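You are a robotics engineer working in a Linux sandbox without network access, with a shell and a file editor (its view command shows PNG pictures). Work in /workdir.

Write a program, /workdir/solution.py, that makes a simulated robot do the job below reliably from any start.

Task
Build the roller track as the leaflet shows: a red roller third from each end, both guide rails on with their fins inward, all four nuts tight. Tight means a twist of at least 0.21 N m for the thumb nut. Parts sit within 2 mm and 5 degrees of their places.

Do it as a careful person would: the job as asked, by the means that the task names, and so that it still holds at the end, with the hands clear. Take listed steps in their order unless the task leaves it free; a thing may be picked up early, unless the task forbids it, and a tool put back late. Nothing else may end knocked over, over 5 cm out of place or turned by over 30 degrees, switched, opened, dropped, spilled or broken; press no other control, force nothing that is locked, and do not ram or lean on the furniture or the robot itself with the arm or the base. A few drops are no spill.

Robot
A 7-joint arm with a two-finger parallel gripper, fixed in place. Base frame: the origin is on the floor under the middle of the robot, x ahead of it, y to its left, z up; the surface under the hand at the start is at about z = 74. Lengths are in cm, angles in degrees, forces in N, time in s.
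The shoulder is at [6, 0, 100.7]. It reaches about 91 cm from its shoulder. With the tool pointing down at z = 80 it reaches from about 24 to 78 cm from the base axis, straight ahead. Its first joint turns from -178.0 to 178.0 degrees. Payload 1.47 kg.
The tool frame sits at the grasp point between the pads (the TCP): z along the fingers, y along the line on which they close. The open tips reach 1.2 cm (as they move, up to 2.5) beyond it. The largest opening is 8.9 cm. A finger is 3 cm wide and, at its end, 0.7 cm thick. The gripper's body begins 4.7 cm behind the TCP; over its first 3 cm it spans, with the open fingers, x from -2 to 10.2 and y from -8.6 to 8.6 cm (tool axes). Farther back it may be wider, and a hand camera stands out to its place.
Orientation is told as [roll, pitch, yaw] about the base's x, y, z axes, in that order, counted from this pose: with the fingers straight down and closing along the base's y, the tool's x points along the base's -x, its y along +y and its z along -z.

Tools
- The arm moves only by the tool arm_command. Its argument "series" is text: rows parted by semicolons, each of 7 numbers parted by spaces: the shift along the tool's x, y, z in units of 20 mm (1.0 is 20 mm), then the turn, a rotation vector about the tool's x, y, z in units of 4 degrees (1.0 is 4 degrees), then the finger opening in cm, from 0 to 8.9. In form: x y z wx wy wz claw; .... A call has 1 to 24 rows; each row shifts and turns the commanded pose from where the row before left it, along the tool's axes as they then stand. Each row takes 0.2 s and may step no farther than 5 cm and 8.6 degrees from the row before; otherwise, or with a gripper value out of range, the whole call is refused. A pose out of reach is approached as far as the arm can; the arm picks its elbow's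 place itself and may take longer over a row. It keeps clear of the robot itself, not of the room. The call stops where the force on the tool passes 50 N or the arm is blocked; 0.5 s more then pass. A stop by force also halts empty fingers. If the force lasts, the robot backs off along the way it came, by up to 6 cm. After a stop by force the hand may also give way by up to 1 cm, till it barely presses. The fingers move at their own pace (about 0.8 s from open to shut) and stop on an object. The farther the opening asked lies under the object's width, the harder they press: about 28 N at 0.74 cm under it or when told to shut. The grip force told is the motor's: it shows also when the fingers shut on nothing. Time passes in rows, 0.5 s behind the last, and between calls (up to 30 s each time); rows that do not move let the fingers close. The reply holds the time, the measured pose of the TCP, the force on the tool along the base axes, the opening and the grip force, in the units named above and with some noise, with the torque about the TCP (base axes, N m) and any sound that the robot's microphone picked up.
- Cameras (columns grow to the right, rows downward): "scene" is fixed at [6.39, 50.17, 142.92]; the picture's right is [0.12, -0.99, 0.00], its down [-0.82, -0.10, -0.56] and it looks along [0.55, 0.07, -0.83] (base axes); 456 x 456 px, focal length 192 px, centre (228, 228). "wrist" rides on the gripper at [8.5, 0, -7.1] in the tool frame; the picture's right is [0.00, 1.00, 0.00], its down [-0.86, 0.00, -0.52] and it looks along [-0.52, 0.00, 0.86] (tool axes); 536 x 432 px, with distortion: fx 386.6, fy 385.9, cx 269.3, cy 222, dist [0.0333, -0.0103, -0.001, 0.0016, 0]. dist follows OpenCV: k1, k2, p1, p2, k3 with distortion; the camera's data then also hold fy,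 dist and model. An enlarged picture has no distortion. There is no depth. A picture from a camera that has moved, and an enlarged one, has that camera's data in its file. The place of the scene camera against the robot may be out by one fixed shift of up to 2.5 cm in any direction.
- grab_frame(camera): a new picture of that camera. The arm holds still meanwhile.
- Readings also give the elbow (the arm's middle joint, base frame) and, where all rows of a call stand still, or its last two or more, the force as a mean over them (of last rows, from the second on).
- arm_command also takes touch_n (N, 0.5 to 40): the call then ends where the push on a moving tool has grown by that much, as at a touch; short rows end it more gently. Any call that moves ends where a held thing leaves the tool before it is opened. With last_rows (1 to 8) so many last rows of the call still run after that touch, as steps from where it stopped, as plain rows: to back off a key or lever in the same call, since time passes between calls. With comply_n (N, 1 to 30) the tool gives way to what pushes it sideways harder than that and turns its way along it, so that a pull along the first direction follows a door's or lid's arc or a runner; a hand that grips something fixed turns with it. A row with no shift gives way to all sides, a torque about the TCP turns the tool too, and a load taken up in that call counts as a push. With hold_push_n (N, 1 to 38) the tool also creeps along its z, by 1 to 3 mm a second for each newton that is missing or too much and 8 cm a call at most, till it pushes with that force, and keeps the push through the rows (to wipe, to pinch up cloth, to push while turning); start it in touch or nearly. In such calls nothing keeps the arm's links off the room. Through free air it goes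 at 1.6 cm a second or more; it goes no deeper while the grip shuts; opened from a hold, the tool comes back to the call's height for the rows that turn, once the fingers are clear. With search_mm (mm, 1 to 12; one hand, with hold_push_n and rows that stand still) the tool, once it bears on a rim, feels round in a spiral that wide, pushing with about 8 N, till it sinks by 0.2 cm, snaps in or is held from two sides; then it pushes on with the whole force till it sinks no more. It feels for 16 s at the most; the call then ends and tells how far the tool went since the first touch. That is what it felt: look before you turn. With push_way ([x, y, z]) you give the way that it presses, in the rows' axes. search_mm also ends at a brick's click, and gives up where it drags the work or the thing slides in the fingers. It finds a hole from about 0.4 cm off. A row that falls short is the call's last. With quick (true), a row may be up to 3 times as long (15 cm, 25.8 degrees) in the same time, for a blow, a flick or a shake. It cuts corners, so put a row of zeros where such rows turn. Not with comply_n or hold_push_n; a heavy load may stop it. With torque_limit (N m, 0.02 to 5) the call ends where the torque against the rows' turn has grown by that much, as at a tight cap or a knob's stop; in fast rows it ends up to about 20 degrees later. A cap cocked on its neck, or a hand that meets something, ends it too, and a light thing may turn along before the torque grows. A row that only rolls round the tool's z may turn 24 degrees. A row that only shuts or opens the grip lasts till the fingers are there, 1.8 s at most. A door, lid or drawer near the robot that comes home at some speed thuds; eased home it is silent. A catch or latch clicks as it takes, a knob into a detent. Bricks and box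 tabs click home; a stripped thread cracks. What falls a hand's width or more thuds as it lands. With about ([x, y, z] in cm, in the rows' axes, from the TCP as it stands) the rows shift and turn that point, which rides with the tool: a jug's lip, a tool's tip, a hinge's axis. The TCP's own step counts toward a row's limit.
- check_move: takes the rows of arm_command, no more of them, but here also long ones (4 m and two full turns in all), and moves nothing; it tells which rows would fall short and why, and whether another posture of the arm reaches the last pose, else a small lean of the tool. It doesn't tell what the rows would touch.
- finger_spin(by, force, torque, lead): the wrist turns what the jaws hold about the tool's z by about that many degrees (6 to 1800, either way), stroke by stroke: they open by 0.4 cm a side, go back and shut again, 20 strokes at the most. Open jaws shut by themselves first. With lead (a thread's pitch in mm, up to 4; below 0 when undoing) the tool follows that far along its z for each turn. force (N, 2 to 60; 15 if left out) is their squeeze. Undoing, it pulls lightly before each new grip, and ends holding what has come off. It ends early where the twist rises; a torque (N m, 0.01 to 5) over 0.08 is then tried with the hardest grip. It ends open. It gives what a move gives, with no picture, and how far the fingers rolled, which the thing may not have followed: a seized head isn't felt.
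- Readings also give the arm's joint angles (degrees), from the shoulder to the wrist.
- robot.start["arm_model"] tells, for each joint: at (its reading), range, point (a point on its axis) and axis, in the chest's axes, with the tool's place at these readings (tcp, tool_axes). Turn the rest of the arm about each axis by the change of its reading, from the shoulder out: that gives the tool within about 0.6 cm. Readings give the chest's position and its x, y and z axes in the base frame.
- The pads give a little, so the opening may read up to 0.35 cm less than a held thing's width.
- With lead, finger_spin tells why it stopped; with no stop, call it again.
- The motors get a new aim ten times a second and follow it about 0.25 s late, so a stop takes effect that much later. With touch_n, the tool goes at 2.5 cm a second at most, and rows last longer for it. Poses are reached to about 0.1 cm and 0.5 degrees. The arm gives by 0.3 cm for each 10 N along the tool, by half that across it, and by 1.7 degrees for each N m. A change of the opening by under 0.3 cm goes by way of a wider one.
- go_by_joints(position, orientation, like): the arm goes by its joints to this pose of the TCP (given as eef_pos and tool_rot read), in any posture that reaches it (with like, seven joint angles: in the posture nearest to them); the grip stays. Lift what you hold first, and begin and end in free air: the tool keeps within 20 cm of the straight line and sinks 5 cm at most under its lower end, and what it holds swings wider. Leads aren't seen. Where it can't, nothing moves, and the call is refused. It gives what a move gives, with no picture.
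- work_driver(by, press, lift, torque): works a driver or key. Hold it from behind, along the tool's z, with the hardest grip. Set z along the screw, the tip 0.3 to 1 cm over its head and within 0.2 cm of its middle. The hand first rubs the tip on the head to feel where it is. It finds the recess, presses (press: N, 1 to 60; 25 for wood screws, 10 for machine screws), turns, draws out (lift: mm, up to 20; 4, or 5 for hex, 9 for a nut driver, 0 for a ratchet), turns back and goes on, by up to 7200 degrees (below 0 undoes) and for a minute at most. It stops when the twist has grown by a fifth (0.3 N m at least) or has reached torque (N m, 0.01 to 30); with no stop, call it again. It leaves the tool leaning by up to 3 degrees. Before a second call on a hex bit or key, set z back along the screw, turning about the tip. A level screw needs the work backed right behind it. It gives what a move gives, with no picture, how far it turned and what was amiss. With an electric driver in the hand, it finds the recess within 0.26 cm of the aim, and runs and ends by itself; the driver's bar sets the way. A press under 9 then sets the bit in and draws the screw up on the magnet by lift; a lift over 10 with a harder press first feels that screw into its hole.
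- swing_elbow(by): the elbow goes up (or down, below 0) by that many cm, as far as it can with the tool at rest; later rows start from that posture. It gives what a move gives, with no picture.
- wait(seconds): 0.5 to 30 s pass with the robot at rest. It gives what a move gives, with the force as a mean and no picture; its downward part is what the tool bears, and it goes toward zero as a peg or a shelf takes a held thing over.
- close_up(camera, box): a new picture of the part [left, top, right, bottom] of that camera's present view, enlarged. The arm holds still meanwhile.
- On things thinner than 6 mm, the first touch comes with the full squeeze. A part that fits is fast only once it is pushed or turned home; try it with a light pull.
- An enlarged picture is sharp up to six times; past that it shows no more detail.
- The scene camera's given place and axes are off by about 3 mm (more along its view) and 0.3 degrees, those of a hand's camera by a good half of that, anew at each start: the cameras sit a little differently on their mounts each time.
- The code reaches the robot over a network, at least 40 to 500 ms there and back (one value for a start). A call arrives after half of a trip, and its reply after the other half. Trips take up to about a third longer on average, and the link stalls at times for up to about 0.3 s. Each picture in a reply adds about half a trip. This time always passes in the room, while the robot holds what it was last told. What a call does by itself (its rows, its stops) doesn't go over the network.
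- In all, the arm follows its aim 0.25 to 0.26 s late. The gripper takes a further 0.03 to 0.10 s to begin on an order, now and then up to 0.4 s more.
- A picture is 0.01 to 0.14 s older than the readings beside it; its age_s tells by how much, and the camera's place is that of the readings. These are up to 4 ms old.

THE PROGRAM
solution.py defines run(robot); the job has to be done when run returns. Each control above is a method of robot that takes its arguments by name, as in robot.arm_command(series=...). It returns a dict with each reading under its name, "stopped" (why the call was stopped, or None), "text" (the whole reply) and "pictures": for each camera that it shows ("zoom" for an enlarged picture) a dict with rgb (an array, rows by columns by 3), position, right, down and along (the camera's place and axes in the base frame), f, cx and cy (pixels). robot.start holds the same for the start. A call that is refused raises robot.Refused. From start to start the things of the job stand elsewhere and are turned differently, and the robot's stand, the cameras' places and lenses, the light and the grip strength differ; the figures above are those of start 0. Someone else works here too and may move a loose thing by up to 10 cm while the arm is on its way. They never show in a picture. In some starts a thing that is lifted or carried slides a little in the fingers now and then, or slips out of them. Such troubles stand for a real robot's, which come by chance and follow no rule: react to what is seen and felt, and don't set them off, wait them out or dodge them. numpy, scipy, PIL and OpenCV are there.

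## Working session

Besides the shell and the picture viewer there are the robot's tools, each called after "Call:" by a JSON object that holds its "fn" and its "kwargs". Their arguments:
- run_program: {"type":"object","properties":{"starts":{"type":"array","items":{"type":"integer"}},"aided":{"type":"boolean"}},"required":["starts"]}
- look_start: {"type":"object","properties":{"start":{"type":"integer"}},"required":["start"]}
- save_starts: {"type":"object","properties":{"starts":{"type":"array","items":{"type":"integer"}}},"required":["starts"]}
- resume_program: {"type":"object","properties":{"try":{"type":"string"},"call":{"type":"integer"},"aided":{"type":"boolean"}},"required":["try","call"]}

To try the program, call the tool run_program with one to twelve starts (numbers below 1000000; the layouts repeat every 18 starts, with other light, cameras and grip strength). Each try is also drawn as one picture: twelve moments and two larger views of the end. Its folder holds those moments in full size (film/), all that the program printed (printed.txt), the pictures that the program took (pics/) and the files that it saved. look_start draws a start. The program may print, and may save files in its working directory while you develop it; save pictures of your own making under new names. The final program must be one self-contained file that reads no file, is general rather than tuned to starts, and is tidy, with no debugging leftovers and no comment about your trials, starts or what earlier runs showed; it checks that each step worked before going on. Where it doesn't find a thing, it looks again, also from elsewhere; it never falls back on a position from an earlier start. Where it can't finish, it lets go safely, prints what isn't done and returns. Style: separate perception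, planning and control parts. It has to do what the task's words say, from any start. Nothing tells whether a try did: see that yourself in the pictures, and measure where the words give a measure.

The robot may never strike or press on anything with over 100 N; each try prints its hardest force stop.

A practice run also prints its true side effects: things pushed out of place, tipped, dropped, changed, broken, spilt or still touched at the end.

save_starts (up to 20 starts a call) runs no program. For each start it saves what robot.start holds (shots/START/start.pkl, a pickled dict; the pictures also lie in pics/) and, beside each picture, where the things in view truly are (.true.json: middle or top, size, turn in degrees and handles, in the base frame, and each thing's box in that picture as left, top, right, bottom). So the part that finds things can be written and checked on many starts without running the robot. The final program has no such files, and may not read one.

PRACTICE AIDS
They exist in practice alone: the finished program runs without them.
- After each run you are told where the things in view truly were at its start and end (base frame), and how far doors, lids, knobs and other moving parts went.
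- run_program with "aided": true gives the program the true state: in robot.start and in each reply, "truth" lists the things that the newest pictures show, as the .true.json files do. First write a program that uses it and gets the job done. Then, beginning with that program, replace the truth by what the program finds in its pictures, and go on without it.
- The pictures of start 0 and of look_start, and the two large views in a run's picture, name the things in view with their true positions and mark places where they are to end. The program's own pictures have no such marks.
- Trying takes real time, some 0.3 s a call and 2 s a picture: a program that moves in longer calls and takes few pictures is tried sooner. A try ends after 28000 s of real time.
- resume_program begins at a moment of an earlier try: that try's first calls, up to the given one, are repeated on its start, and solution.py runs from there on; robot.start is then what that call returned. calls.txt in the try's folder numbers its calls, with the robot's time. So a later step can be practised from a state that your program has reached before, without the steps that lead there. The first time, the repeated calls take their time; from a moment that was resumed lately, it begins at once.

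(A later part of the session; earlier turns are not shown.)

Call:
{"fn": "run_program", "kwargs": {"starts": [0,1,5,7]}}

```text
start 0: the program ran to its end; ended at 615 s after 213 calls; force stops 0; side effects: none; picture: runs/015_start0/film.png
truly, at the start (base frame, cm): roller middle [10.1, 53.7, 75.6], turned -27.0 degrees; roller middle [13.1, 52.2, 75.6], turned -27.0 degrees; brake roller middle [21.9, 47.7, 75.6], turned -27.0 degrees; roller middle [16.0, 50.7, 75.6], turned -27.0 degrees; roller middle [18.9, 49.2, 75.6], turned -27.0 degrees; roller middle [50.1, 17.9, 75.6], turned -32.0 degrees; roller middle [52.8, 16.2, 75.6], turned -32.0 degrees; brake roller middle [47.3, 19.7, 75.6], turned -32.0 degrees; roller middle [55.6, 14.4, 75.6], turned -32.0 degrees; roller middle [58.4, 12.6, 75.6], turned -32.0 degrees; guide rail middle [46.2, 47.3, 75.1], turned -44.0 degrees; guide rail middle [49.8, 51.8, 75.1], turned 138.0 degrees; thumb nut middle [26.7, 62.8, 74.7], turned 122.0 degrees; thumb nut middle [33.8, 66.9, 74.7], turned -25.0 degrees; thumb nut middle [62.4, 35.5, 74.7], turned -168.0 degrees; thumb nut middle [74.4, 34.2, 74.7], turned -82.0 degrees
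truly, at the end (base frame, cm): roller middle [10.1, 53.7, 75.6], turned -27.0 degrees; roller middle [13.1, 52.2, 75.6], turned -27.0 degrees; brake roller middle [21.9, 47.7, 75.6], turned -27.0 degrees; roller middle [16.0, 50.7, 75.6], turned -27.0 degrees; roller middle [18.9, 49.2, 75.6], turned -27.0 degrees; roller middle [50.1, 17.9, 75.6], turned -32.0 degrees; roller middle [52.8, 16.2, 75.6], turned -32.0 degrees; brake roller middle [47.3, 19.7, 75.6], turned -32.0 degrees; roller middle [55.6, 14.4, 75.6], turned -32.0 degrees; guide rail middle [46.2, 47.3, 75.1], turned -44.0 degrees; guide rail middle [49.8, 51.8, 75.1], turned 138.0 degrees; thumb nut middle [23.3, 43.8, 78.8], turned 171.0 degrees; thumb nut middle [33.6, 54.2, 79.3], turned 37.0 degrees; thumb nut middle [43.8, 23.3, 79.3], turned 157.0 degrees; thumb nut middle [54.2, 33.7, 79.3], turned -111.0 degrees; roller rest middle [16.0, 50.7, 74.9], turned -27.0 degrees
0.25 ingers rolled: 1.0 strokes: 2 stopped: the twist at the wrist rose to the torque asked for
0.45 ingers rolled: 200.0 strokes: 2
0.7 ingers rolled: 200.0 strokes: 3
far left nut the fingers did not close on the part

start 1: the program ran to its end; ended at 645 s after 227 calls; force stops 0; side effects: none; picture: runs/015_start1/film.png
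truly, at the start (base frame, cm): roller middle [18.6, 59.2, 75.6], turned -40.0 degrees; roller middle [21.1, 57.1, 75.6], turned -40.0 degrees; brake roller middle [28.7, 50.7, 75.6], turned -40.0 degrees; roller middle [23.6, 55.0, 75.6], turned -40.0 degrees; roller middle [26.2, 52.9, 75.6], turned -40.0 degrees; roller middle [61.6, 14.1, 75.6], turned -36.0 degrees; roller middle [64.2, 12.2, 75.6], turned -36.0 degrees; brake roller middle [58.9, 16.0, 75.6], turned -36.0 degrees; roller middle [66.8, 10.3, 75.6], turned -36.0 degrees; roller middle [69.6, 8.3, 75.6], turned -36.0 degrees; guide rail middle [51.6, 45.2, 75.1], turned -45.0 degrees; guide rail middle [54.9, 47.9, 75.1], turned 135.0 degrees; thumb nut middle [26.2, 29.5, 74.7], turned -85.0 degrees; thumb nut middle [36.3, 76.7, 74.7], turned -13.0 degrees; thumb nut middle [65.1, 27.4, 74.7], turned -33.0 degrees; thumb nut middle [80.5, 15.7, 74.7], turned -18.0 degrees
truly, at the end (base frame, cm): brake roller middle [28.7, 50.7, 75.6], turned -40.0 degrees; roller middle [23.6, 55.0, 75.6], turned -40.0 degrees; roller middle [26.2, 52.9, 75.6], turned -40.0 degrees; roller middle [61.6, 14.1, 75.6], turned -36.0 degrees; roller middle [64.2, 12.2, 75.6], turned -36.0 degrees; brake roller middle [58.9, 16.0, 75.6], turned -36.0 degrees; roller middle [66.8, 10.3, 75.6], turned -36.0 degrees; roller middle [69.6, 8.3, 75.6], turned -36.0 degrees; guide rail middle [51.6, 45.2, 75.1], turned -45.0 degrees; guide rail middle [54.9, 47.9, 75.1], turned 135.0 degrees; thumb nut middle [47.4, 19.8, 79.3], turned -67.0 degrees; roller rest middle [64.2, 12.2, 74.9], turned -36.0 degrees
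near left nut the part slipped out of the fingers
0.25 ingers rolled: 1.0 strokes: 2 stopped: the twist at the wrist rose to the torque asked for
0.45 ingers rolled: 200.0 strokes: 2
0.7 ingers rolled: 200.0 strokes: 2
far right nut not in
far right nut not in

start 5: the program ran to its end; ended at 587 s after 201 calls; force stops 0; side effects: none; picture: runs/015_start5/film.png
truly, at the start (base frame, cm): roller middle [0.1, 60.4, 75.6], turned -36.0 degrees; roller middle [2.7, 58.4, 75.6], turned -36.0 degrees; brake roller middle [10.7, 52.6, 75.6], turned -36.0 degrees; roller middle [5.4, 56.5, 75.6], turned -36.0 degrees; roller middle [8.0, 54.5, 75.6], turned -36.0 degrees; roller middle [42.5, 18.0, 75.6], turned -40.0 degrees; roller middle [44.9, 15.9, 75.6], turned -40.0 degrees; brake roller middle [39.9, 20.1, 75.6], turned -40.0 degrees; roller middle [47.4, 13.8, 75.6], turned -40.0 degrees; roller middle [50.0, 11.6, 75.6], turned -40.0 degrees; guide rail middle [33.9, 52.5, 75.1], turned -41.0 degrees; guide rail middle [39.5, 56.1, 75.1], turned 134.0 degrees; thumb nut middle [21.5, 68.6, 74.7], turned -93.0 degrees; thumb nut middle [15.4, 74.0, 74.7], turned 72.0 degrees; thumb nut middle [52.6, 34.7, 74.7], turned -133.0 degrees; thumb nut middle [62.4, 32.1, 74.7], turned 25.0 degrees
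truly, at the end (base frame, cm): roller middle [0.1, 60.4, 75.6], turned -36.0 degrees; roller middle [2.7, 58.4, 75.6], turned -36.0 degrees; brake roller middle [10.7, 52.6, 75.6], turned -36.0 degrees; roller middle [5.4, 56.5, 75.6], turned -36.0 degrees; roller middle [8.0, 54.5, 75.6], turned -36.0 degrees; roller middle [42.5, 18.0, 75.6], turned -40.0 degrees; roller middle [44.9, 15.9, 75.6], turned -40.0 degrees; brake roller middle [39.9, 20.1, 75.6], turned -40.0 degrees; roller middle [47.4, 13.8, 75.6], turned -40.0 degrees; roller middle [50.0, 11.6, 75.6], turned -40.0 degrees; guide rail middle [33.9, 52.5, 75.1], turned -41.0 degrees; guide rail middle [39.5, 56.1, 75.1], turned 134.0 degrees; thumb nut middle [12.7, 47.4, 78.8], turned -116.0 degrees; thumb nut middle [23.0, 57.7, 79.3], turned 50.0 degrees; thumb nut middle [33.2, 26.9, 79.3], turned -108.0 degrees; thumb nut middle [43.6, 37.2, 79.3], turned 42.0 degrees
0.25 ingers rolled: 1.0 strokes: 2 stopped: the twist at the wrist rose to the torque asked for
0.45 ingers rolled: 200.0 strokes: 2
0.7 ingers rolled: 200.0 strokes: 3

start 7: the program ran to its end; ended at 571 s after 195 calls; force stops 0; side effects: none; picture: runs/015_start7/film.png
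truly, at the start (base frame, cm): roller middle [22.3, 54.3, 75.6], turned -56.0 degrees; roller middle [24.2, 51.6, 75.6], turned -56.0 degrees; brake roller middle [29.8, 43.4, 75.6], turned -56.0 degrees; roller middle [26.0, 48.8, 75.6], turned -56.0 degrees; roller middle [27.9, 46.1, 75.6], turned -56.0 degrees; roller middle [63.3, 15.3, 75.6], turned -45.0 degrees; roller middle [65.5, 13.0, 75.6], turned -45.0 degrees; brake roller middle [60.9, 17.6, 75.6], turned -45.0 degrees; roller middle [67.9, 10.7, 75.6], turned -45.0 degrees; roller middle [70.3, 8.3, 75.6], turned -45.0 degrees; guide rail middle [54.6, 43.9, 75.1], turned -46.0 degrees; guide rail middle [63.4, 43.9, 75.1], turned 131.0 degrees; thumb nut middle [38.4, 57.9, 74.7], turned -35.0 degrees; thumb nut middle [47.1, 67.1, 74.7], turned 119.0 degrees; thumb nut middle [72.3, 23.9, 74.7], turned -154.0 degrees; roller rest middle [26.1, 48.8, 74.9], turned -56.0 degrees
truly, at the end (base frame, cm): roller middle [22.3, 54.3, 75.6], turned -56.0 degrees; roller middle [24.2, 51.6, 75.6], turned -56.0 degrees; brake roller middle [29.8, 43.4, 75.6], turned -56.0 degrees; roller middle [26.0, 48.8, 75.6], turned -56.0 degrees; roller middle [27.9, 46.1, 75.6], turned -56.0 degrees; roller middle [63.3, 15.3, 75.6], turned -45.0 degrees; roller middle [65.5, 13.0, 75.6], turned -45.0 degrees; brake roller middle [60.9, 17.6, 75.6], turned -45.0 degrees; roller middle [67.9, 10.7, 75.6], turned -45.0 degrees; roller middle [70.3, 8.3, 75.6], turned -45.0 degrees; guide rail middle [54.6, 43.9, 75.1], turned -46.0 degrees; guide rail middle [63.4, 43.9, 75.1], turned 131.0 degrees; thumb nut middle [33.9, 40.3, 78.8], turned -43.0 degrees; thumb nut middle [44.3, 50.6, 79.3], turned 117.0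 degrees; thumb nut middle [54.4, 19.8, 79.3], turned 175.0 degrees; thumb nut middle [64.8, 30.1, 79.3], turned 31.0 degrees
0.25 ingers rolled: 1.0 strokes: 2 stopped: the twist at the wrist rose to the torque asked for
0.45 ingers rolled: 200.0 strokes: 2
0.7 ingers rolled: 200.0 strokes: 2
```

```bash
cd /workdir/runs; for s in 0 1; do echo "--- $s"; grep -E '^#|finger|SETBACK' 015_start$s/log.txt | grep -vE 'hint|refit|leaflet' | cut -c1-330; done
```

```text
--- 0
# frame [38.718, 38.839, 74.023] -44.976 [0.018, -0.043, -0.171, 0.122, -0.084, 0.075, 0.142, 0.074, 0.093, -0.139] 0.962
# ===== near left nut 0
# grasp [26.69, 62.908, 76.773] tw -50.019 lean 0.0 3.9 0.154
# held nut [0.12, 0.015, 2.838] was [0.062, -0.0, 2.838] sup 0.776
# miss [[0.051, 0.021, 1.3]]
# over [0.171, 0.014, 1.19]
# touch [0.051, -0.007, 0.67]
# touch [0.046, -0.009, 0.67]
# over [-0.159, -0.018, 1.209]
# touch [-0.094, -0.015, 0.929]
# touch [-0.087, -0.008, 0.919]
# over [0.003, 0.331, 1.31]
# touch [-0.004, 0.338, 0.97]
# touch [-0.004, 0.338, 0.96]
# over [0.023, -0.002, 1.18]
# touch [0.06, 0.0, 0.7]
# touch [0.051, -0.004, 0.7]
61 finger 1 {'by': 1800, 'torque': 0.32, 'lead': 1.0} t 170.7 [23.35, 43.83, 81.37] [0.6, 0.5, 57.7] F [-0.7, -0.4, -0.6] T [0.02, -0.02, 0.03] g 4.12 0.1 J [112, 20, -44, 126, 22, 42, 175]  {'mean force': [-0.1, 0.1, 0.1], 'fingers rolled': 1090.0, 'strokes': 7}
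64 finger 1 {'by': 1800, 'torque': 0.32, 'lead': 1.0} t 231.8 [23.35, 43.83, 81.18] [0.5, 0.6, 57.7] F [-0.4, 0.6, 0.5] T [-0.01, -0.01, 0.03] g 4.12 0.0 J [111, 20, -43, 126, 21, 42, 175]  {'mean force': [-0.1, -0.12, -0.27], 'fingers rolled': 900.0, 'strokes': 6}
67 finger 1 {'by': 1800, 'torque': 0.32, 'lead': 1.0} t 257.4 [23.36, 43.77, 81.08] [-0.2, 0.1, 120.9] F [0.1, -0.2, -0.5] T [-0.01, -0.02, -0.01] g 4.14 0.0 J [99, 16, -31, 128, 13, 39, 118] the twist at the wrist rose to the torque asked for {'mean force': [-0.06, -0.01, 0.0], 'fingers rolled': 135.0, 'strokes': 3}
71 finger 1 {'by': 200, 'torque': 0.25, 'lead': 1.0} t 272.2 [23.36, 43.76, 81.11] [-0.1, 0.2, 120.5] F [0.0, 0.5, -0.4] T [0.01, 0.01, -0.02] g 4.14 0.0 J [97, 16, -29, 128, 12, 39, 120] the twist at the wrist rose to the torque asked for {'mean force': [0.19, 0.13, 0.13], 'fingers rolled': 1.0, 'strokes': 2}
72 finger 1 {'by': 200, 'torque': 0.45, 'lead': 1.0} t 291.7 [23.34, 43.86, 81.09] [0.0, 0.1, 101.4] F [-0.3, 0.6, 0.8] T [0.01, 0.01, 0.01] g 4.14 0.1 J [77, 14, -9, 127, 3, 39, 145]  {'mean force': [-0.06, -0.02, 0.13], 'fingers rolled': 200.0, 'strokes': 2}
73 finger 1 {'by': 200, 'torque': 0.7, 'lead': 1.0} t 318.4 [23.33, 43.87, 81.08] [0.5, -0.2, -98.3] F [-0.8, 0.4, -0.1] T [0.0, -0.01, 0.01] g 4.2 0.0 J [49, 15, 19, 127, -9, 39, -7]  {'mean force': [0.22, 0.18, -0.06], 'fingers rolled': 200.0, 'strokes': 3}
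# check near left nut sup 0.852 off [0.043, 0.057, 0.182] True
# ===== near right nut 0
# grasp [62.453, 35.589, 76.773] tw -0.017 lean 0.0 3.9 0.0
# held nut [-0.066, -0.029, 2.767] was [-0.067, -0.0, 2.767] sup 0.71
# miss [[-0.006, 0.054, 1.34]]
# over [0.148, -0.249, 1.3]
# touch [0.226, -0.242, 0.93]
# touch [0.087, -0.163, 0.74]
# 0, 0.0, 1.0]] stopped in row 2: it sank and bears again, or is held from two sides; the commanded pose is now the measured one
# searched [0.034, -0.21, 0.55]
100 finger 1 {'by': 400, 'torque': 0.32, 'lead': 1.0} t 389.4 [43.82, 23.35, 81.31] [-1.3, 0.0, 171.5] F [-0.8, -0.2, -0.1] T [-0.01, -0.01, 0.03] g 4.1 0.0 J [25, 9, 6, 134, 0, 36, 40]  {'mean force': [0.2, 0.16, 0.24], 'fingers rolled': 400.0, 'strokes': 4}
# check near right nut sup 0.897 off [0.081, 0.055, 0.667] True
# ===== far left nut 0
# grasp [33.745, 66.914, 76.905] tw -45.087 lean 10.0 3.9 5.064
# SETBACK the fingers did not close on the part
# ===== far left nut 1
# grasp [41.012, 68.72, 77.022] tw -15.687 lean 20.0 3.9 5.515
# grasp [30.176, 62.501, 76.773] tw -79.998 lean 0.0 3.9 0.395
# held nut [-0.154, -0.049, 2.628] was [-0.195, -0.0, 2.628] sup 0.99
# miss [[-0.04, -0.022, 1.3]]
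# over [0.002, -0.036, 1.15]
# touch [0.063, -0.035, 0.61]
# touch [0.063, -0.035, 0.61]
165 finger 1 {'by': 400, 'torque': 0.32, 'lead': 1.0} t 518.6 [33.66, 54.18, 81.13] [0.2, 0.5, -157.5] F [-0.5, -0.4, -0.4] T [0.03, 0.02, -0.01] g 4.13 0.0 J [53, 37, 12, 92, -10, 52, 47]  {'mean force': [-0.02, 0.13, -0.18], 'fingers rolled': 400.0, 'strokes': 4}
# check far left nut sup 1.0 off [0.033, 0.035, 0.549] True
# ===== far right nut 0
# grasp [74.38, 34.239, 76.974] tw 0.01 lean 15.0 3.9 4.875
# grasp [68.101, 31.239, 76.773] tw 0.016 lean 0.0 3.9 0.0
# held nut [0.038, -0.071, 2.627] was [0.032, 0.0, 2.627] sup 1.0
# miss [[0.033, -0.012, 1.22]]
# over [0.019, -0.026, 1.13]
# touch [0.073, -0.02, 0.63]
# touch [0.064, -0.018, 0.63]
207 finger 1 {'by': 400, 'torque': 0.32, 'lead': 1.0} t 608.2 [54.19, 33.68, 81.21] [0.6, -0.2, 175.1] F [-0.3, 0.3, -0.5] T [-0.01, 0.01, 0.01] g 4.1 0.0 J [35, 33, 0, 98, -1, 50, 40]  {'mean force': [-0.07, 0.05, -0.14], 'fingers rolled': 400.0, 'strokes': 4}
# check far right nut sup 0.923 off [0.12, 0.001, 0.658] True
# check near left nut sup 0.87 off [0.041, 0.009, 0.013] True
# check near right nut sup 0.957 off [0.06, 0.157, 0.192] True
# check far left nut sup 0.976 off [0.055, 0.151, 0.257] True
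# check far right nut sup 0.976 off [0.159, 0.047, 0.285] True
--- 1
# frame [42.238, 35.23, 74.029] -45.055 [0.081, -0.013, 0.084, 0.019, 0.071, 0.022, -0.103, -0.053, -0.032, -0.032] 0.952
# ===== near left nut 0
# grasp [26.21, 29.494, 76.779] tw -0.004 lean 0.0 3.9 0.0
# SETBACK the part slipped out of the fingers
# ===== near left nut 1
# grasp [35.189, 75.861, 76.867] tw -30.491 lean 50.0 3.9 11.407
# grasp [31.509, 64.68, 76.779] tw -80.018 lean 0.0 3.9 0.395
# held nut [0.065, -0.027, 2.882] was [0.044, 0.0, 2.882] sup 0.722
# miss [[-0.03, 0.025, 1.22]]
# over [0.086, -0.004, 1.24]
# touch [0.052, -0.002, 0.69]
# touch [0.051, 0.003, 0.69]
# over [-0.148, -0.019, 1.18]
# touch [-0.15, 0.004, 0.93]
# touch [-0.113, -0.008, 0.9]
# over [0.007, 0.29, 1.2]
# touch [-0.008, 0.319, 0.99]
# touch [-0.036, 0.276, 0.98]
# over [-0.04, -0.015, 1.22]
# touch [0.04, -0.031, 0.7]
# touch [0.041, -0.035, 0.7]
91 finger 1 {'by': 1800, 'torque': 0.32, 'lead': 1.0} t 227.9 [26.89, 40.27, 81.43] [0.6, 0.3, 82.0] F [0.0, 1.3, 0.3] T [0.0, -0.03, -0.04] g 4.21 0.0 J [56, 11, 7, 131, -1, 38, 161]  {'mean force': [-0.06, -0.06, -0.09], 'fingers rolled': 1060.0, 'strokes': 7}
94 finger 1 {'by': 1800, 'torque': 0.32, 'lead': 1.0} t 288.9 [26.89, 40.37, 81.24] [0.6, -0.1, 91.0] F [0.2, 0.4, -0.1] T [-0.03, -0.02, -0.03] g 4.21 0.1 J [52, 12, 10, 131, -2, 38, 153]  {'mean force': [0.13, -0.05, 0.04], 'fingers rolled': 890.0, 'strokes': 6}
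97 finger 1 {'by': 1800, 'torque': 0.32, 'lead': 1.0} t 333.9 [26.81, 40.35, 81.21] [0.2, 0.1, -45.8] F [0.0, -0.1, 0.0] T [-0.03, -0.01, -0.03] g 4.24 0.0 J [24, 14, 38, 131, -14, 38, -61] the twist at the wrist rose to the torque asked for {'mean force': [-0.1, 0.06, 0.09], 'fingers rolled': 229.0, 'strokes': 5}
101 finger 1 {'by': 200, 'torque': 0.25, 'lead': 1.0} t 348.9 [26.8, 40.37, 81.17] [0.1, 0.0, -47.2] F [-0.3, 0.0, -0.6] T [0.01, 0.03, -0.02] g 4.16 0.0 J [24, 14, 38, 131, -14, 38, -60] the twist at the wrist rose to the torque asked for {'mean force': [-0.19, -0.25, -0.22], 'fingers rolled': 1.0, 'strokes': 2}
102 finger 1 {'by': 200, 'torque': 0.45, 'lead': 1.0} t 358.7 [26.87, 40.26, 81.13] [-0.1, -0.2, 112.8] F [-0.5, -0.7, -0.3] T [0.01, -0.02, 0.01] g 4.16 0.0 J [50, 12, 13, 132, -4, 37, 133]  {'mean force': [0.0, -0.1, 0.05], 'fingers rolled': 200.0, 'strokes': 2}
103 finger 1 {'by': 200, 'torque': 0.7, 'lead': 1.0} t 377.1 [26.86, 40.27, 81.08] [0.1, -0.1, 92.6] F [0.5, -0.1, -0.4] T [0.03, 0.02, -0.01] g 4.18 0.1 J [52, 12, 10, 132, -3, 37, 152]  {'mean force': [-0.14, -0.05, -0.05], 'fingers rolled': 200.0, 'strokes': 2}
# check near left nut sup 0.851 off [0.018, 0.126, 0.12] True
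# ===== near right nut 0
# grasp [65.116, 27.427, 76.779] tw -0.005 lean 0.0 3.9 0.0
# held nut [0.009, -0.019, 2.792] was [-0.014, 0.0, 2.792] sup 0.743
# miss [[0.035, -0.002, 1.21]]
# over [0.233, -0.256, 1.12]
# touch [0.219, -0.242, 0.93]
# touch [0.233, -0.214, 0.93]
# 0, 0.0, 1.0]] stopped in row 2: it sank and bears again, or is held from two sides; the commanded pose is now the measured one
# searched [0.025, 0.036, 0.57]
126 finger 1 {'by': 400, 'torque': 0.32, 'lead': 1.0} t 446.9 [47.42, 19.82, 81.34] [0.8, 0.3, 164.7] F [-0.2, 0.3, 0.6] T [-0.01, -0.02, 0.02] g 4.16 0.1 J [18, 12, 8, 130, -4, 38, 44]  {'mean force': [-0.21, 0.07, 0.1], 'fingers rolled': 400.0, 'strokes': 4}
# check near right nut sup 0.922 off [0.108, 0.004, 0.638] True
# ===== far left nut 0
# grasp [80.46, 15.721, 76.98] tw -0.0 lean 15.0 3.9 4.875
# grasp [73.168, 17.958, 76.779] tw 29.994 lean 0.0 3.9 0.056
# held nut [-0.226, 0.003, 2.822] was [-0.216, 0.0, 2.822] sup 1.0
# miss [[-0.026, -0.049, 1.38]]
# over [0.024, 0.015, 1.21]
# touch [0.052, -0.013, 0.65]
# touch [0.052, -0.013, 0.65]
170 finger 1 {'by': 400, 'torque': 0.32, 'lead': 1.0} t 548.0 [37.17, 50.64, 81.41] [0.5, -0.1, -161.8] F [-0.9, -0.2, -0.4] T [0.01, 0.01, -0.04] g 4.18 0.1 J [47, 35, 13, 96, -10, 51, 47]  {'mean force': [-0.16, 0.07, -0.1], 'fingers rolled': 400.0, 'strokes': 4}
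# check far left nut sup 0.974 off [0.065, 0.016, 0.672] True
# ===== far right nut 0
# grasp [24.415, 35.403, 76.779] tw 0.026 lean 0.0 3.9 0.0
# held nut [0.119, -0.055, 2.811] was [-0.027, 0.0, 2.811] sup 0.74
# miss [[-0.035, -0.009, 1.3]]
# over [-0.028, -0.002, 1.18]
# touch [-0.007, 0.02, 0.95]
# touch [0.015, 0.069, 0.95]
# SETBACK not in
# ===== far right nut 1
# grasp [24.284, 35.314, 76.779] tw 0.03 lean 0.0 3.9 0.0
# held nut [0.244, -0.031, 2.821] was [0.077, 0.0, 2.821] sup 0.619
# miss [[-0.013, 0.008, 1.301]]
# over [-0.028, 0.022, 1.221]
# touch [-0.021, 0.015, 0.971]
# touch [-0.05, -0.013, 0.961]
# SETBACK not in
# check near left nut sup 1.0 off [0.009, 0.004, 0.027] True
# check near right nut sup 0.8 off [0.082, 0.215, 0.092] False
# check near right nut sup 0.983 off [0.029, 0.001, 0.42] True
# check far left nut sup 0.976 off [0.03, 0.148, 0.21] True
```

```bash
cd /workdir/runs; for s in 5 7; do echo "--- $s"; grep -E '^#|SETBACK' 015_start$s/log.txt | grep -vE 'hint|refit|leaflet' | cut -c1-250; done
```

```text
--- 5
# frame [28.132, 42.216, 73.968] -44.929 [0.231, 0.12, -0.352, -0.01, 0.209, -0.105, 0.412, -0.09, 0.072, 0.007] 0.951
# ===== near left nut 0
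# grasp [21.527, 68.506, 76.718] tw 40.016 lean 0.0 3.9 0.099
# held nut [0.059, 0.055, 2.732] was [0.055, 0.0, 2.732] sup 0.837
# miss [[0.031, 0.031, 1.34]]
# over [0.119, 0.061, 1.15]
# touch [0.049, -0.058, 0.67]
# touch [0.045, -0.061, 0.67]
# over [-0.207, 0.018, 1.24]
# touch [-0.214, 0.054, 0.97]
# touch [-0.221, 0.061, 0.97]
# over [0.03, 0.234, 1.28]
# touch [-0.04, 0.248, 0.95]
# touch [-0.033, 0.283, 0.95]
# over [-0.048, 0.024, 1.22]
# touch [-0.055, 0.031, 0.89]
# touch [0.037, -0.061, 0.69]
# check near left nut sup 0.874 off [0.014, 0.074, 0.136] True
# ===== near right nut 0
# grasp [52.636, 34.651, 76.718] tw -50.014 lean 0.0 3.9 0.395
# held nut [-0.134, 0.08, 2.862] was [-0.039, -0.0, 2.862] sup 0.648
# miss [[0.008, -0.051, 1.24]]
# over [0.212, -0.284, 1.24]
# touch [0.148, -0.263, 0.94]
# touch [0.141, -0.242, 0.93]
# 0, 0.0, 1.0]] stopped in row 2: it sank and bears again, or is held from two sides; the commanded pose is now the measured one
# searched [-0.06, -0.005, 0.591]
# check near right nut sup 0.926 off [0.069, 0.007, 0.657] True
# ===== far left nut 0
# grasp [15.416, 73.92, 76.85] tw -15.015 lean 10.0 3.9 6.322
# grasp [11.191, 69.188, 76.718] tw -0.001 lean 0.0 3.9 0.0
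# held nut [-0.393, 0.012, 2.822] was [-0.409, -0.0, 2.822] sup 0.99
# miss [[0.033, 0.017, 1.3]]
# over [-0.041, -0.059, 1.26]
# touch [0.011, -0.028, 0.631]
# touch [0.011, -0.028, 0.631]
# check far left nut sup 0.966 off [0.059, 0.052, 0.59] True
# ===== far right nut 0
# grasp [62.367, 32.059, 76.718] tw -39.992 lean 0.0 3.9 0.481
# held nut [-0.017, 0.043, 2.782] was [0.037, 0.0, 2.782] sup 1.0
# miss [[-0.051, 0.035, 1.24]]
# over [0.055, -0.001, 1.14]
# touch [-0.056, 0.002, 0.66]
# touch [-0.054, -0.005, 0.66]
# check far right nut sup 0.905 off [0.064, 0.022, 0.598] True
# check near left nut sup 0.931 off [0.041, 0.005, 0.086] True
# check near right nut sup 1.0 off [0.08, 0.186, 0.096] True
# check far left nut sup 1.0 off [0.08, 0.163, 0.173] True
# check far right nut sup 0.976 off [0.112, 0.034, 0.271] True
--- 7
# frame [49.238, 35.201, 74.068] -44.876 [0.18, -0.06, 0.118, 0.09, 0.049, 0.256, -0.055, 0.127, 0.102, -0.054] 0.967
# ===== near left nut 0
# grasp [38.279, 57.952, 76.818] tw -0.011 lean 0.0 3.9 0.0
# held nut [0.061, -0.069, 2.712] was [0.08, 0.0, 2.712] sup 0.75
# miss [[0.024, 0.031, 1.13]]
# over [0.16, 0.019, 1.04]
# touch [0.039, 0.003, 0.8]
# touch [0.06, 0.002, 0.62]
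# over [-0.156, -0.027, 1.219]
# touch [-0.138, 0.002, 0.91]
# touch [-0.131, -0.005, 0.91]
# over [-0.027, 0.315, 1.16]
# touch [0.039, 0.272, 0.93]
# touch [0.039, 0.328, 0.93]
# over [0.01, -0.054, 1.21]
# touch [0.1, -0.025, 0.67]
# touch [0.1, -0.025, 0.67]
# check near left nut sup 0.885 off [0.089, 0.061, 0.043] True
# ===== near right nut 0
# grasp [72.172, 23.93, 76.95] tw -0.0 lean 10.0 3.9 4.25
# grasp [71.461, 23.707, 76.818] tw -0.021 lean 0.0 3.9 0.0
# held nut [0.026, -0.046, 2.792] was [0.043, 0.0, 2.792] sup 0.794
# miss [[-0.014, -0.009, 1.34]]
# over [0.186, -0.252, 1.3]
# touch [0.235, -0.245, 0.96]
# touch [0.228, -0.238, 0.96]
# 0, 0.0, 1.0]] stopped in row 2: it sank and bears again, or is held from two sides; the commanded pose is now the measured one
# searched [0.023, 0.061, 0.59]
# check near right nut sup 0.947 off [0.057, 0.008, 0.599] True
# ===== far left nut 0
# grasp [46.897, 66.988, 77.068] tw -0.052 lean 20.0 3.9 5.5
# grasp [38.927, 61.216, 76.818] tw -40.0 lean 0.0 3.9 0.099
# held nut [-0.266, -0.063, 2.752] was [-0.319, -0.0, 2.752] sup 1.0
# miss [[0.017, -0.04, 1.28]]
# over [0.016, -0.049, 1.19]
# touch [0.101, 0.016, 0.66]
# touch [0.103, 0.013, 0.66]
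# check far left nut sup 0.965 off [0.065, 0.047, 0.575] True
# ===== far right nut 0
# grasp [73.824, 1.653, 76.818] tw 0.005 lean 0.0 3.9 0.0
# held nut [-0.062, -0.062, 2.732] was [-0.005, -0.0, 2.732] sup 1.0
# miss [[0.03, 0.042, 1.28]]
# over [0.044, 0.014, 1.15]
# touch [0.023, -0.035, 0.64]
# touch [0.023, -0.035, 0.64]
# check far right nut sup 0.912 off [0.037, 0.026, 0.606] True
# check near left nut sup 0.55 off [0.006, 0.012, 0.004] False
# check near left nut sup 0.983 off [0.019, 0.038, 0.048] True
# check near right nut sup 0.45 off [0.064, 0.199, 0.098] False
# check near right nut sup 0.95 off [0.054, 0.011, 0.425] True
# check far left nut sup 0.976 off [0.116, 0.137, 0.171] True
# check far right nut sup 0.976 off [0.088, 0.053, 0.295] True
```

```bash
cd /workdir/runs; sed -n '/near left nut 0/,/near left nut 1/p' 015_start1/log.txt | cut -c1-260; echo; sed -n '/far right nut 0/,/far right nut 1/p' 015_start1/log.txt | cut -c1-260; ls 015_start1 | head -80 | tr '\n' ' '; cat ../dev/t_show.py
```

```text
# ===== near left nut 0
23 arm_co 15  t 56.3 [25.47, 28.27, 88.74] [-0.2, 22.0, -124.6] F [0.3, 0.9, -0.6] T [0.03, 0.02, 0.01] g 8.9 0.0 J [67, -33, -15, 168, -18, 22, 12]  {'mean force': [0.02, 0.76, 0.15]}
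24 grab_frame {'camera': 'wrist'} 
# hint [26.204, 29.436, 74.029] 1.0 [([26.2, 29.5, 74.0], np.float64(1.0))]
25 arm_co 7  t 59.0 [26.26, 29.52, 84.52] [0.0, 0.1, -124.5] F [-0.9, 0.1, 0.6] T [0.0, 0.01, 0.01] g 8.9 0.1 J [75, -10, -20, 150, -6, 40, 4]  {'mean force': [0.04, 0.0, -0.38]}
26 grab_frame {'camera': 'wrist'} 
# refit [26.199, 29.465, 74.015] tilt 1.44 dev 0.014
# grasp [26.21, 29.494, 76.779] tw -0.004 lean 0.0 3.9 0.0
27 arm_co 5  t 61.8 [26.26, 29.51, 84.52] [0.0, 0.2, -124.5] F [-0.9, -0.1, 0.1] T [-0.02, -0.02, 0.01] g 3.93 0.0 J [75, -10, -20, 150, -6, 40, 4]  {'mean force': [-0.43, -0.22, 0.01]}
28 arm_co 4  t 63.4 [26.23, 29.41, 78.71] [0.0, 0.1, -124.5] F [0.6, -0.2, -0.8] T [0.02, 0.02, 0.02] g 3.89 0.0 J [76, 0, -20, 152, 0, 28, 0]  
29 arm_co 2  t 64.5 [26.22, 29.54, 78.87] [0.0, 0.2, -124.5] F [0.3, 0.1, 0.2] T [0.0, 0.03, 0.0] g 3.89 0.0 J [76, 0, -20, 152, 0, 28, 0]  
30 arm_co 6 {'touch_n': 4} t 66.4 [26.29, 29.55, 76.71] [0.0, 0.1, -124.5] F [0.6, 0.1, -0.2] T [0.03, -0.01, -0.01] g 3.89 0.1 J [75, 4, -19, 152, 3, 24, -2]  
31 arm_co 1  t 67.8 [26.28, 29.53, 76.7] [0.0, 0.1, -124.5] F [0.0, 0.0, -0.3] T [-0.02, 0.03, -0.01] g 2.77 28.0 J [75, 4, -19, 152, 3, 24, -2]  {'mean force': [-0.16, -0.2, 0.19]}
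32 arm_co 6  t 69.8 [26.32, 29.47, 84.51] [0.0, 0.1, -124.5] F [0.2, 0.3, -0.6] T [0.01, 0.01, 0.03] g 2.77 28.2 J [78, -10, -23, 150, -6, 40, 5]  
33 arm_co 8  t 72.5 [26.84, 40.35, 86.68] [0.1, 0.0, -117.5] F [1.0, 0.4, -0.3] T [-0.01, -0.03, 0.02] g 0.0 22.5 J [81, 5, -18, 129, 2, 46, -1] stopped in row 8: the held thing left the tool; the commanded pose is now the measured one {'mean force': [-0.14, 0
# SETBACK the part slipped out of the fingers
# ===== near left nut 1

# ===== far right nut 0
175 arm_co 12  t 554.6 [39.67, 32.59, 112.66] [0.1, 38.1, -135.8] F [0.0, 0.3, -0.8] T [-0.02, 0.02, -0.02] g 8.87 0.1 J [41, -29, 3, 134, 2, 37, -2]  {'mean force': [-0.38, -0.6, 0.43]}
176 grab_frame {'camera': 'wrist'} 
177 arm_co 12  t 558.6 [23.72, 34.01, 88.73] [-0.1, 22.0, -117.6] F [0.3, 0.6, 0.6] T [-0.02, 0.01, 0.0] g 8.87 0.1 J [56, -22, 8, 161, 8, 19, -6]  {'mean force': [-0.26, 0.27, -0.45]}
178 grab_frame {'camera': 'wrist'} 
# hint [24.466, 35.286, 74.029] 1.0 [([24.4, 35.3, 74.0], np.float64(1.0))]
179 arm_co 7  t 561.4 [24.41, 35.33, 84.56] [0.0, 0.3, -117.5] F [-0.9, -1.2, 0.6] T [0.01, 0.0, -0.02] g 8.87 0.0 J [52, -3, 11, 142, 1, 40, -1]  {'mean force': [-0.16, 0.02, -0.15]}
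180 grab_frame {'camera': 'wrist'} 
# refit [24.271, 35.286, 73.556] tilt 3.946 dev 0.474
# grasp [24.415, 35.403, 76.779] tw 0.026 lean 0.0 3.9 0.0
181 arm_co 5  t 564.2 [24.36, 35.41, 84.58] [0.0, 0.3, -117.5] F [0.3, -1.0, -0.4] T [0.03, 0.01, 0.0] g 3.85 0.1 J [52, -2, 11, 142, 1, 40, 0]  {'mean force': [-0.11, -0.1, 0.17]}
182 arm_co 4  t 565.8 [24.4, 35.38, 78.73] [0.0, 0.2, -117.5] F [-0.4, 0.1, 0.1] T [0.0, 0.0, 0.01] g 3.85 0.0 J [51, 6, 11, 144, -2, 30, 2]  
183 arm_co 5 {'touch_n': 4} t 567.5 [24.41, 35.43, 76.84] [0.0, 0.2, -117.5] F [-0.1, -0.5, 0.4] T [0.0, -0.03, 0.03] g 3.85 0.1 J [52, 10, 10, 144, -4, 26, 3]  
184 arm_co 1  t 568.9 [24.4, 35.43, 76.84] [0.0, 0.2, -117.5] F [0.5, 0.2, 0.8] T [-0.02, 0.0, 0.0] g 2.8 27.9 J [52, 10, 10, 144, -4, 26, 3]  {'mean force': [0.07, -0.15, 0.08]}
185 arm_co 6  t 570.8 [24.36, 35.37, 84.51] [0.0, 0.2, -117.5] F [-0.4, 0.2, -0.3] T [-0.03, -0.04, -0.01] g 2.8 28.1 J [51, -2, 12, 142, 1, 40, 0]  
186 arm_co 16  t 574.7 [57.7, 30.04, 86.86] [0.0, 0.1, -149.8] F [-0.2, -0.9, 0.2] T [0.0, -0.01, 0.01] g 2.8 27.8 J [35, 30, -5, 93, 3, 57, -2]  {'mean force': [0.27, -0.17, -0.3]}
187 grab_frame {'camera': 'wrist'} 
# held nut [0.119, -0.055, 2.811] was [-0.027, 0.0, 2.811] sup 0.74
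188 arm_co 4  t 576.7 [57.54, 29.97, 82.18] [0.0, 0.1, -149.8] F [0.4, 0.1, 0.1] T [0.01, 0.02, -0.01] g 2.8 26.9 J [34, 33, -5, 96, 4, 51, -2]  
189 arm_co 2  t 577.8 [57.51, 30.08, 82.19] [0.0, 0.1, -149.8] F [-0.1, -0.1, -1.0] T [0.01, -0.02, 0.0] g 2.8 27.5 J [34, 33, -5, 96, 3, 51, -2]  
# miss [[-0.035, -0.009, 1.3]]
190 arm_co 2  t 579.0 [57.52, 29.97, 82.07] [0.0, 0.1, -149.8] F [-0.5, 0.8, 0.4] T [-0.01, 0.0, -0.01] g 2.8 27.9 J [34, 33, -5, 96, 3, 51, -2]  
191 arm_co 2  t 580.1 [57.52, 30.08, 82.07] [0.0, 0.1, -149.8] F [-0.2, 0.6, 0.7] T [0.0, -0.02, 0.0] g 2.8 27.6 J [34, 34, -5, 96, 3, 51, -2]  
# over [-0.028, -0.002, 1.18]
192 arm_co 9 {'touch_n': 3} t 582.1 [57.55, 30.08, 81.84] [0.0, 0.1, -149.8] F [0.0, 0.1, -0.5] T [0.0, 0.03, -0.01] g 2.8 27.6 J [34, 34, -5, 96, 3, 51, -2] stopped in row 6: the force on the tool changed by as much as was asked; the commanded pos 
# touch [-0.007, 0.02, 0.95]
193 arm_co 7 {'touch_n': 7} t 584.0 [57.6, 30.1, 81.84] [0.0, 0.1, -149.8] F [-1.3, 0.8, 0.6] T [0.0, -0.03, -0.01] g 2.8 28.2 J [34, 34, -5, 95, 3, 51, -2] stopped in row 6: the force on the tool changed by as much as was asked; the commanded pos 
# touch [0.015, 0.069, 0.95]
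194 grab_frame {'camera': 'wrist'} 
195 arm_co 1  t 585.3 [57.5, 30.05, 83.77] [0.0, 0.1, -149.8] F [-0.4, -0.8, -0.3] T [-0.03, -0.02, 0.0] g 2.8 27.8 J [34, 32, -5, 95, 3, 53, -2]  
# SETBACK not in
196 arm_co 16  t 589.3 [24.34, 35.23, 84.44] [-0.1, 0.2, -117.6] F [0.5, -0.5, -0.5] T [-0.01, -0.01, -0.02] g 2.8 27.9 J [50, -3, 12, 142, 1, 40, -1]  {'mean force': [-0.49, 0.16, -0.01]}
197 arm_co 5  t 591.0 [24.32, 35.24, 78.25] [-0.1, 0.3, -117.6] F [0.0, 0.3, -0.3] T [-0.03, 0.0, -0.02] g 2.8 28.0 J [50, 7, 12, 144, -3, 29, 2]  
198 arm_co 14 {'touch_n': 3} t 594.2 [24.3, 35.28, 76.85] [-0.1, 0.2, -117.6] F [0.6, -0.1, -0.5] T [-0.01, 0.03, -0.01] g 2.8 27.7 J [50, 10, 12, 144, -4, 26, 3] stopped in row 12: the force on the tool changed by as much as was asked; the commanded po 
199 arm_co 1  t 595.4 [24.3, 35.28, 76.85] [-0.1, 0.2, -117.6] F [-0.7, -0.8, 0.1] T [0.04, -0.01, -0.02] g 3.4 0.2 J [50, 10, 12, 144, -4, 26, 3]  {'mean force': [-0.01, 0.16, -0.07]}
200 arm_co 6  t 597.3 [24.23, 35.27, 84.44] [-0.1, 0.3, -117.6] F [-0.1, -0.2, -0.5] T [0.03, 0.0, -0.02] g 3.4 0.1 J [49, -3, 14, 142, 1, 40, -1]  
# ===== far right nut 1
cal.pkl calls.txt film film.png log.txt p0003.pkl p0006.pkl p0008.pkl p0010.pkl p0012.pkl p0014.pkl p0016.pkl p0018.pkl p0020.pkl p0022.pkl p0024.pkl p0026.pkl p0035.pkl p0037.pkl p0039.pkl p0051.pkl p0053.pkl p0060.pkl p0086.pkl p0089.pkl p0092.pkl p0095.pkl p0098.pkl p0106.pkl p0108.pkl p0110.pkl p0119.pkl p0125.pkl p0127.pkl p0130.pkl p0132.pkl p0134.pkl p0146.pkl p0148.pkl p0160.pkl p0169.pkl p0171.pkl p0174.pkl p0176.pkl p0178.pkl p0180.pkl p0187.pkl p0194.pkl p0202.pkl p0204.pkl p0211.pkl p0216.pkl p0225.pkl p0227.pkl pics printed.txt solution.py from common import *
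run=sys.argv[1]; ns=eval(sys.argv[2]); sc=float(sys.argv[3]) if len(sys.argv)>3 else 1
ims=[]
for n in ns:
    s=pickle.load(open(f'../runs/{run}/p{n:04d}.pkl','rb'))
    im=cv2.resize(np.uint8(s['pic']['rgb'][:,:,::-1]),None,fx=sc,fy=sc,interpolation=cv2.INTER_CUBIC).copy()
    cv2.putText(im,str(n),(5,22),0,0.7,(0,0,255),2); ims.append(im)
tile(ims,3 if sc<1.3 else 2)
```

```bash
cd /workdir/dev; python3 t_show.py 015_start1 '[24,26,178,180,187,194]' 1
```

```text
(no output)
```

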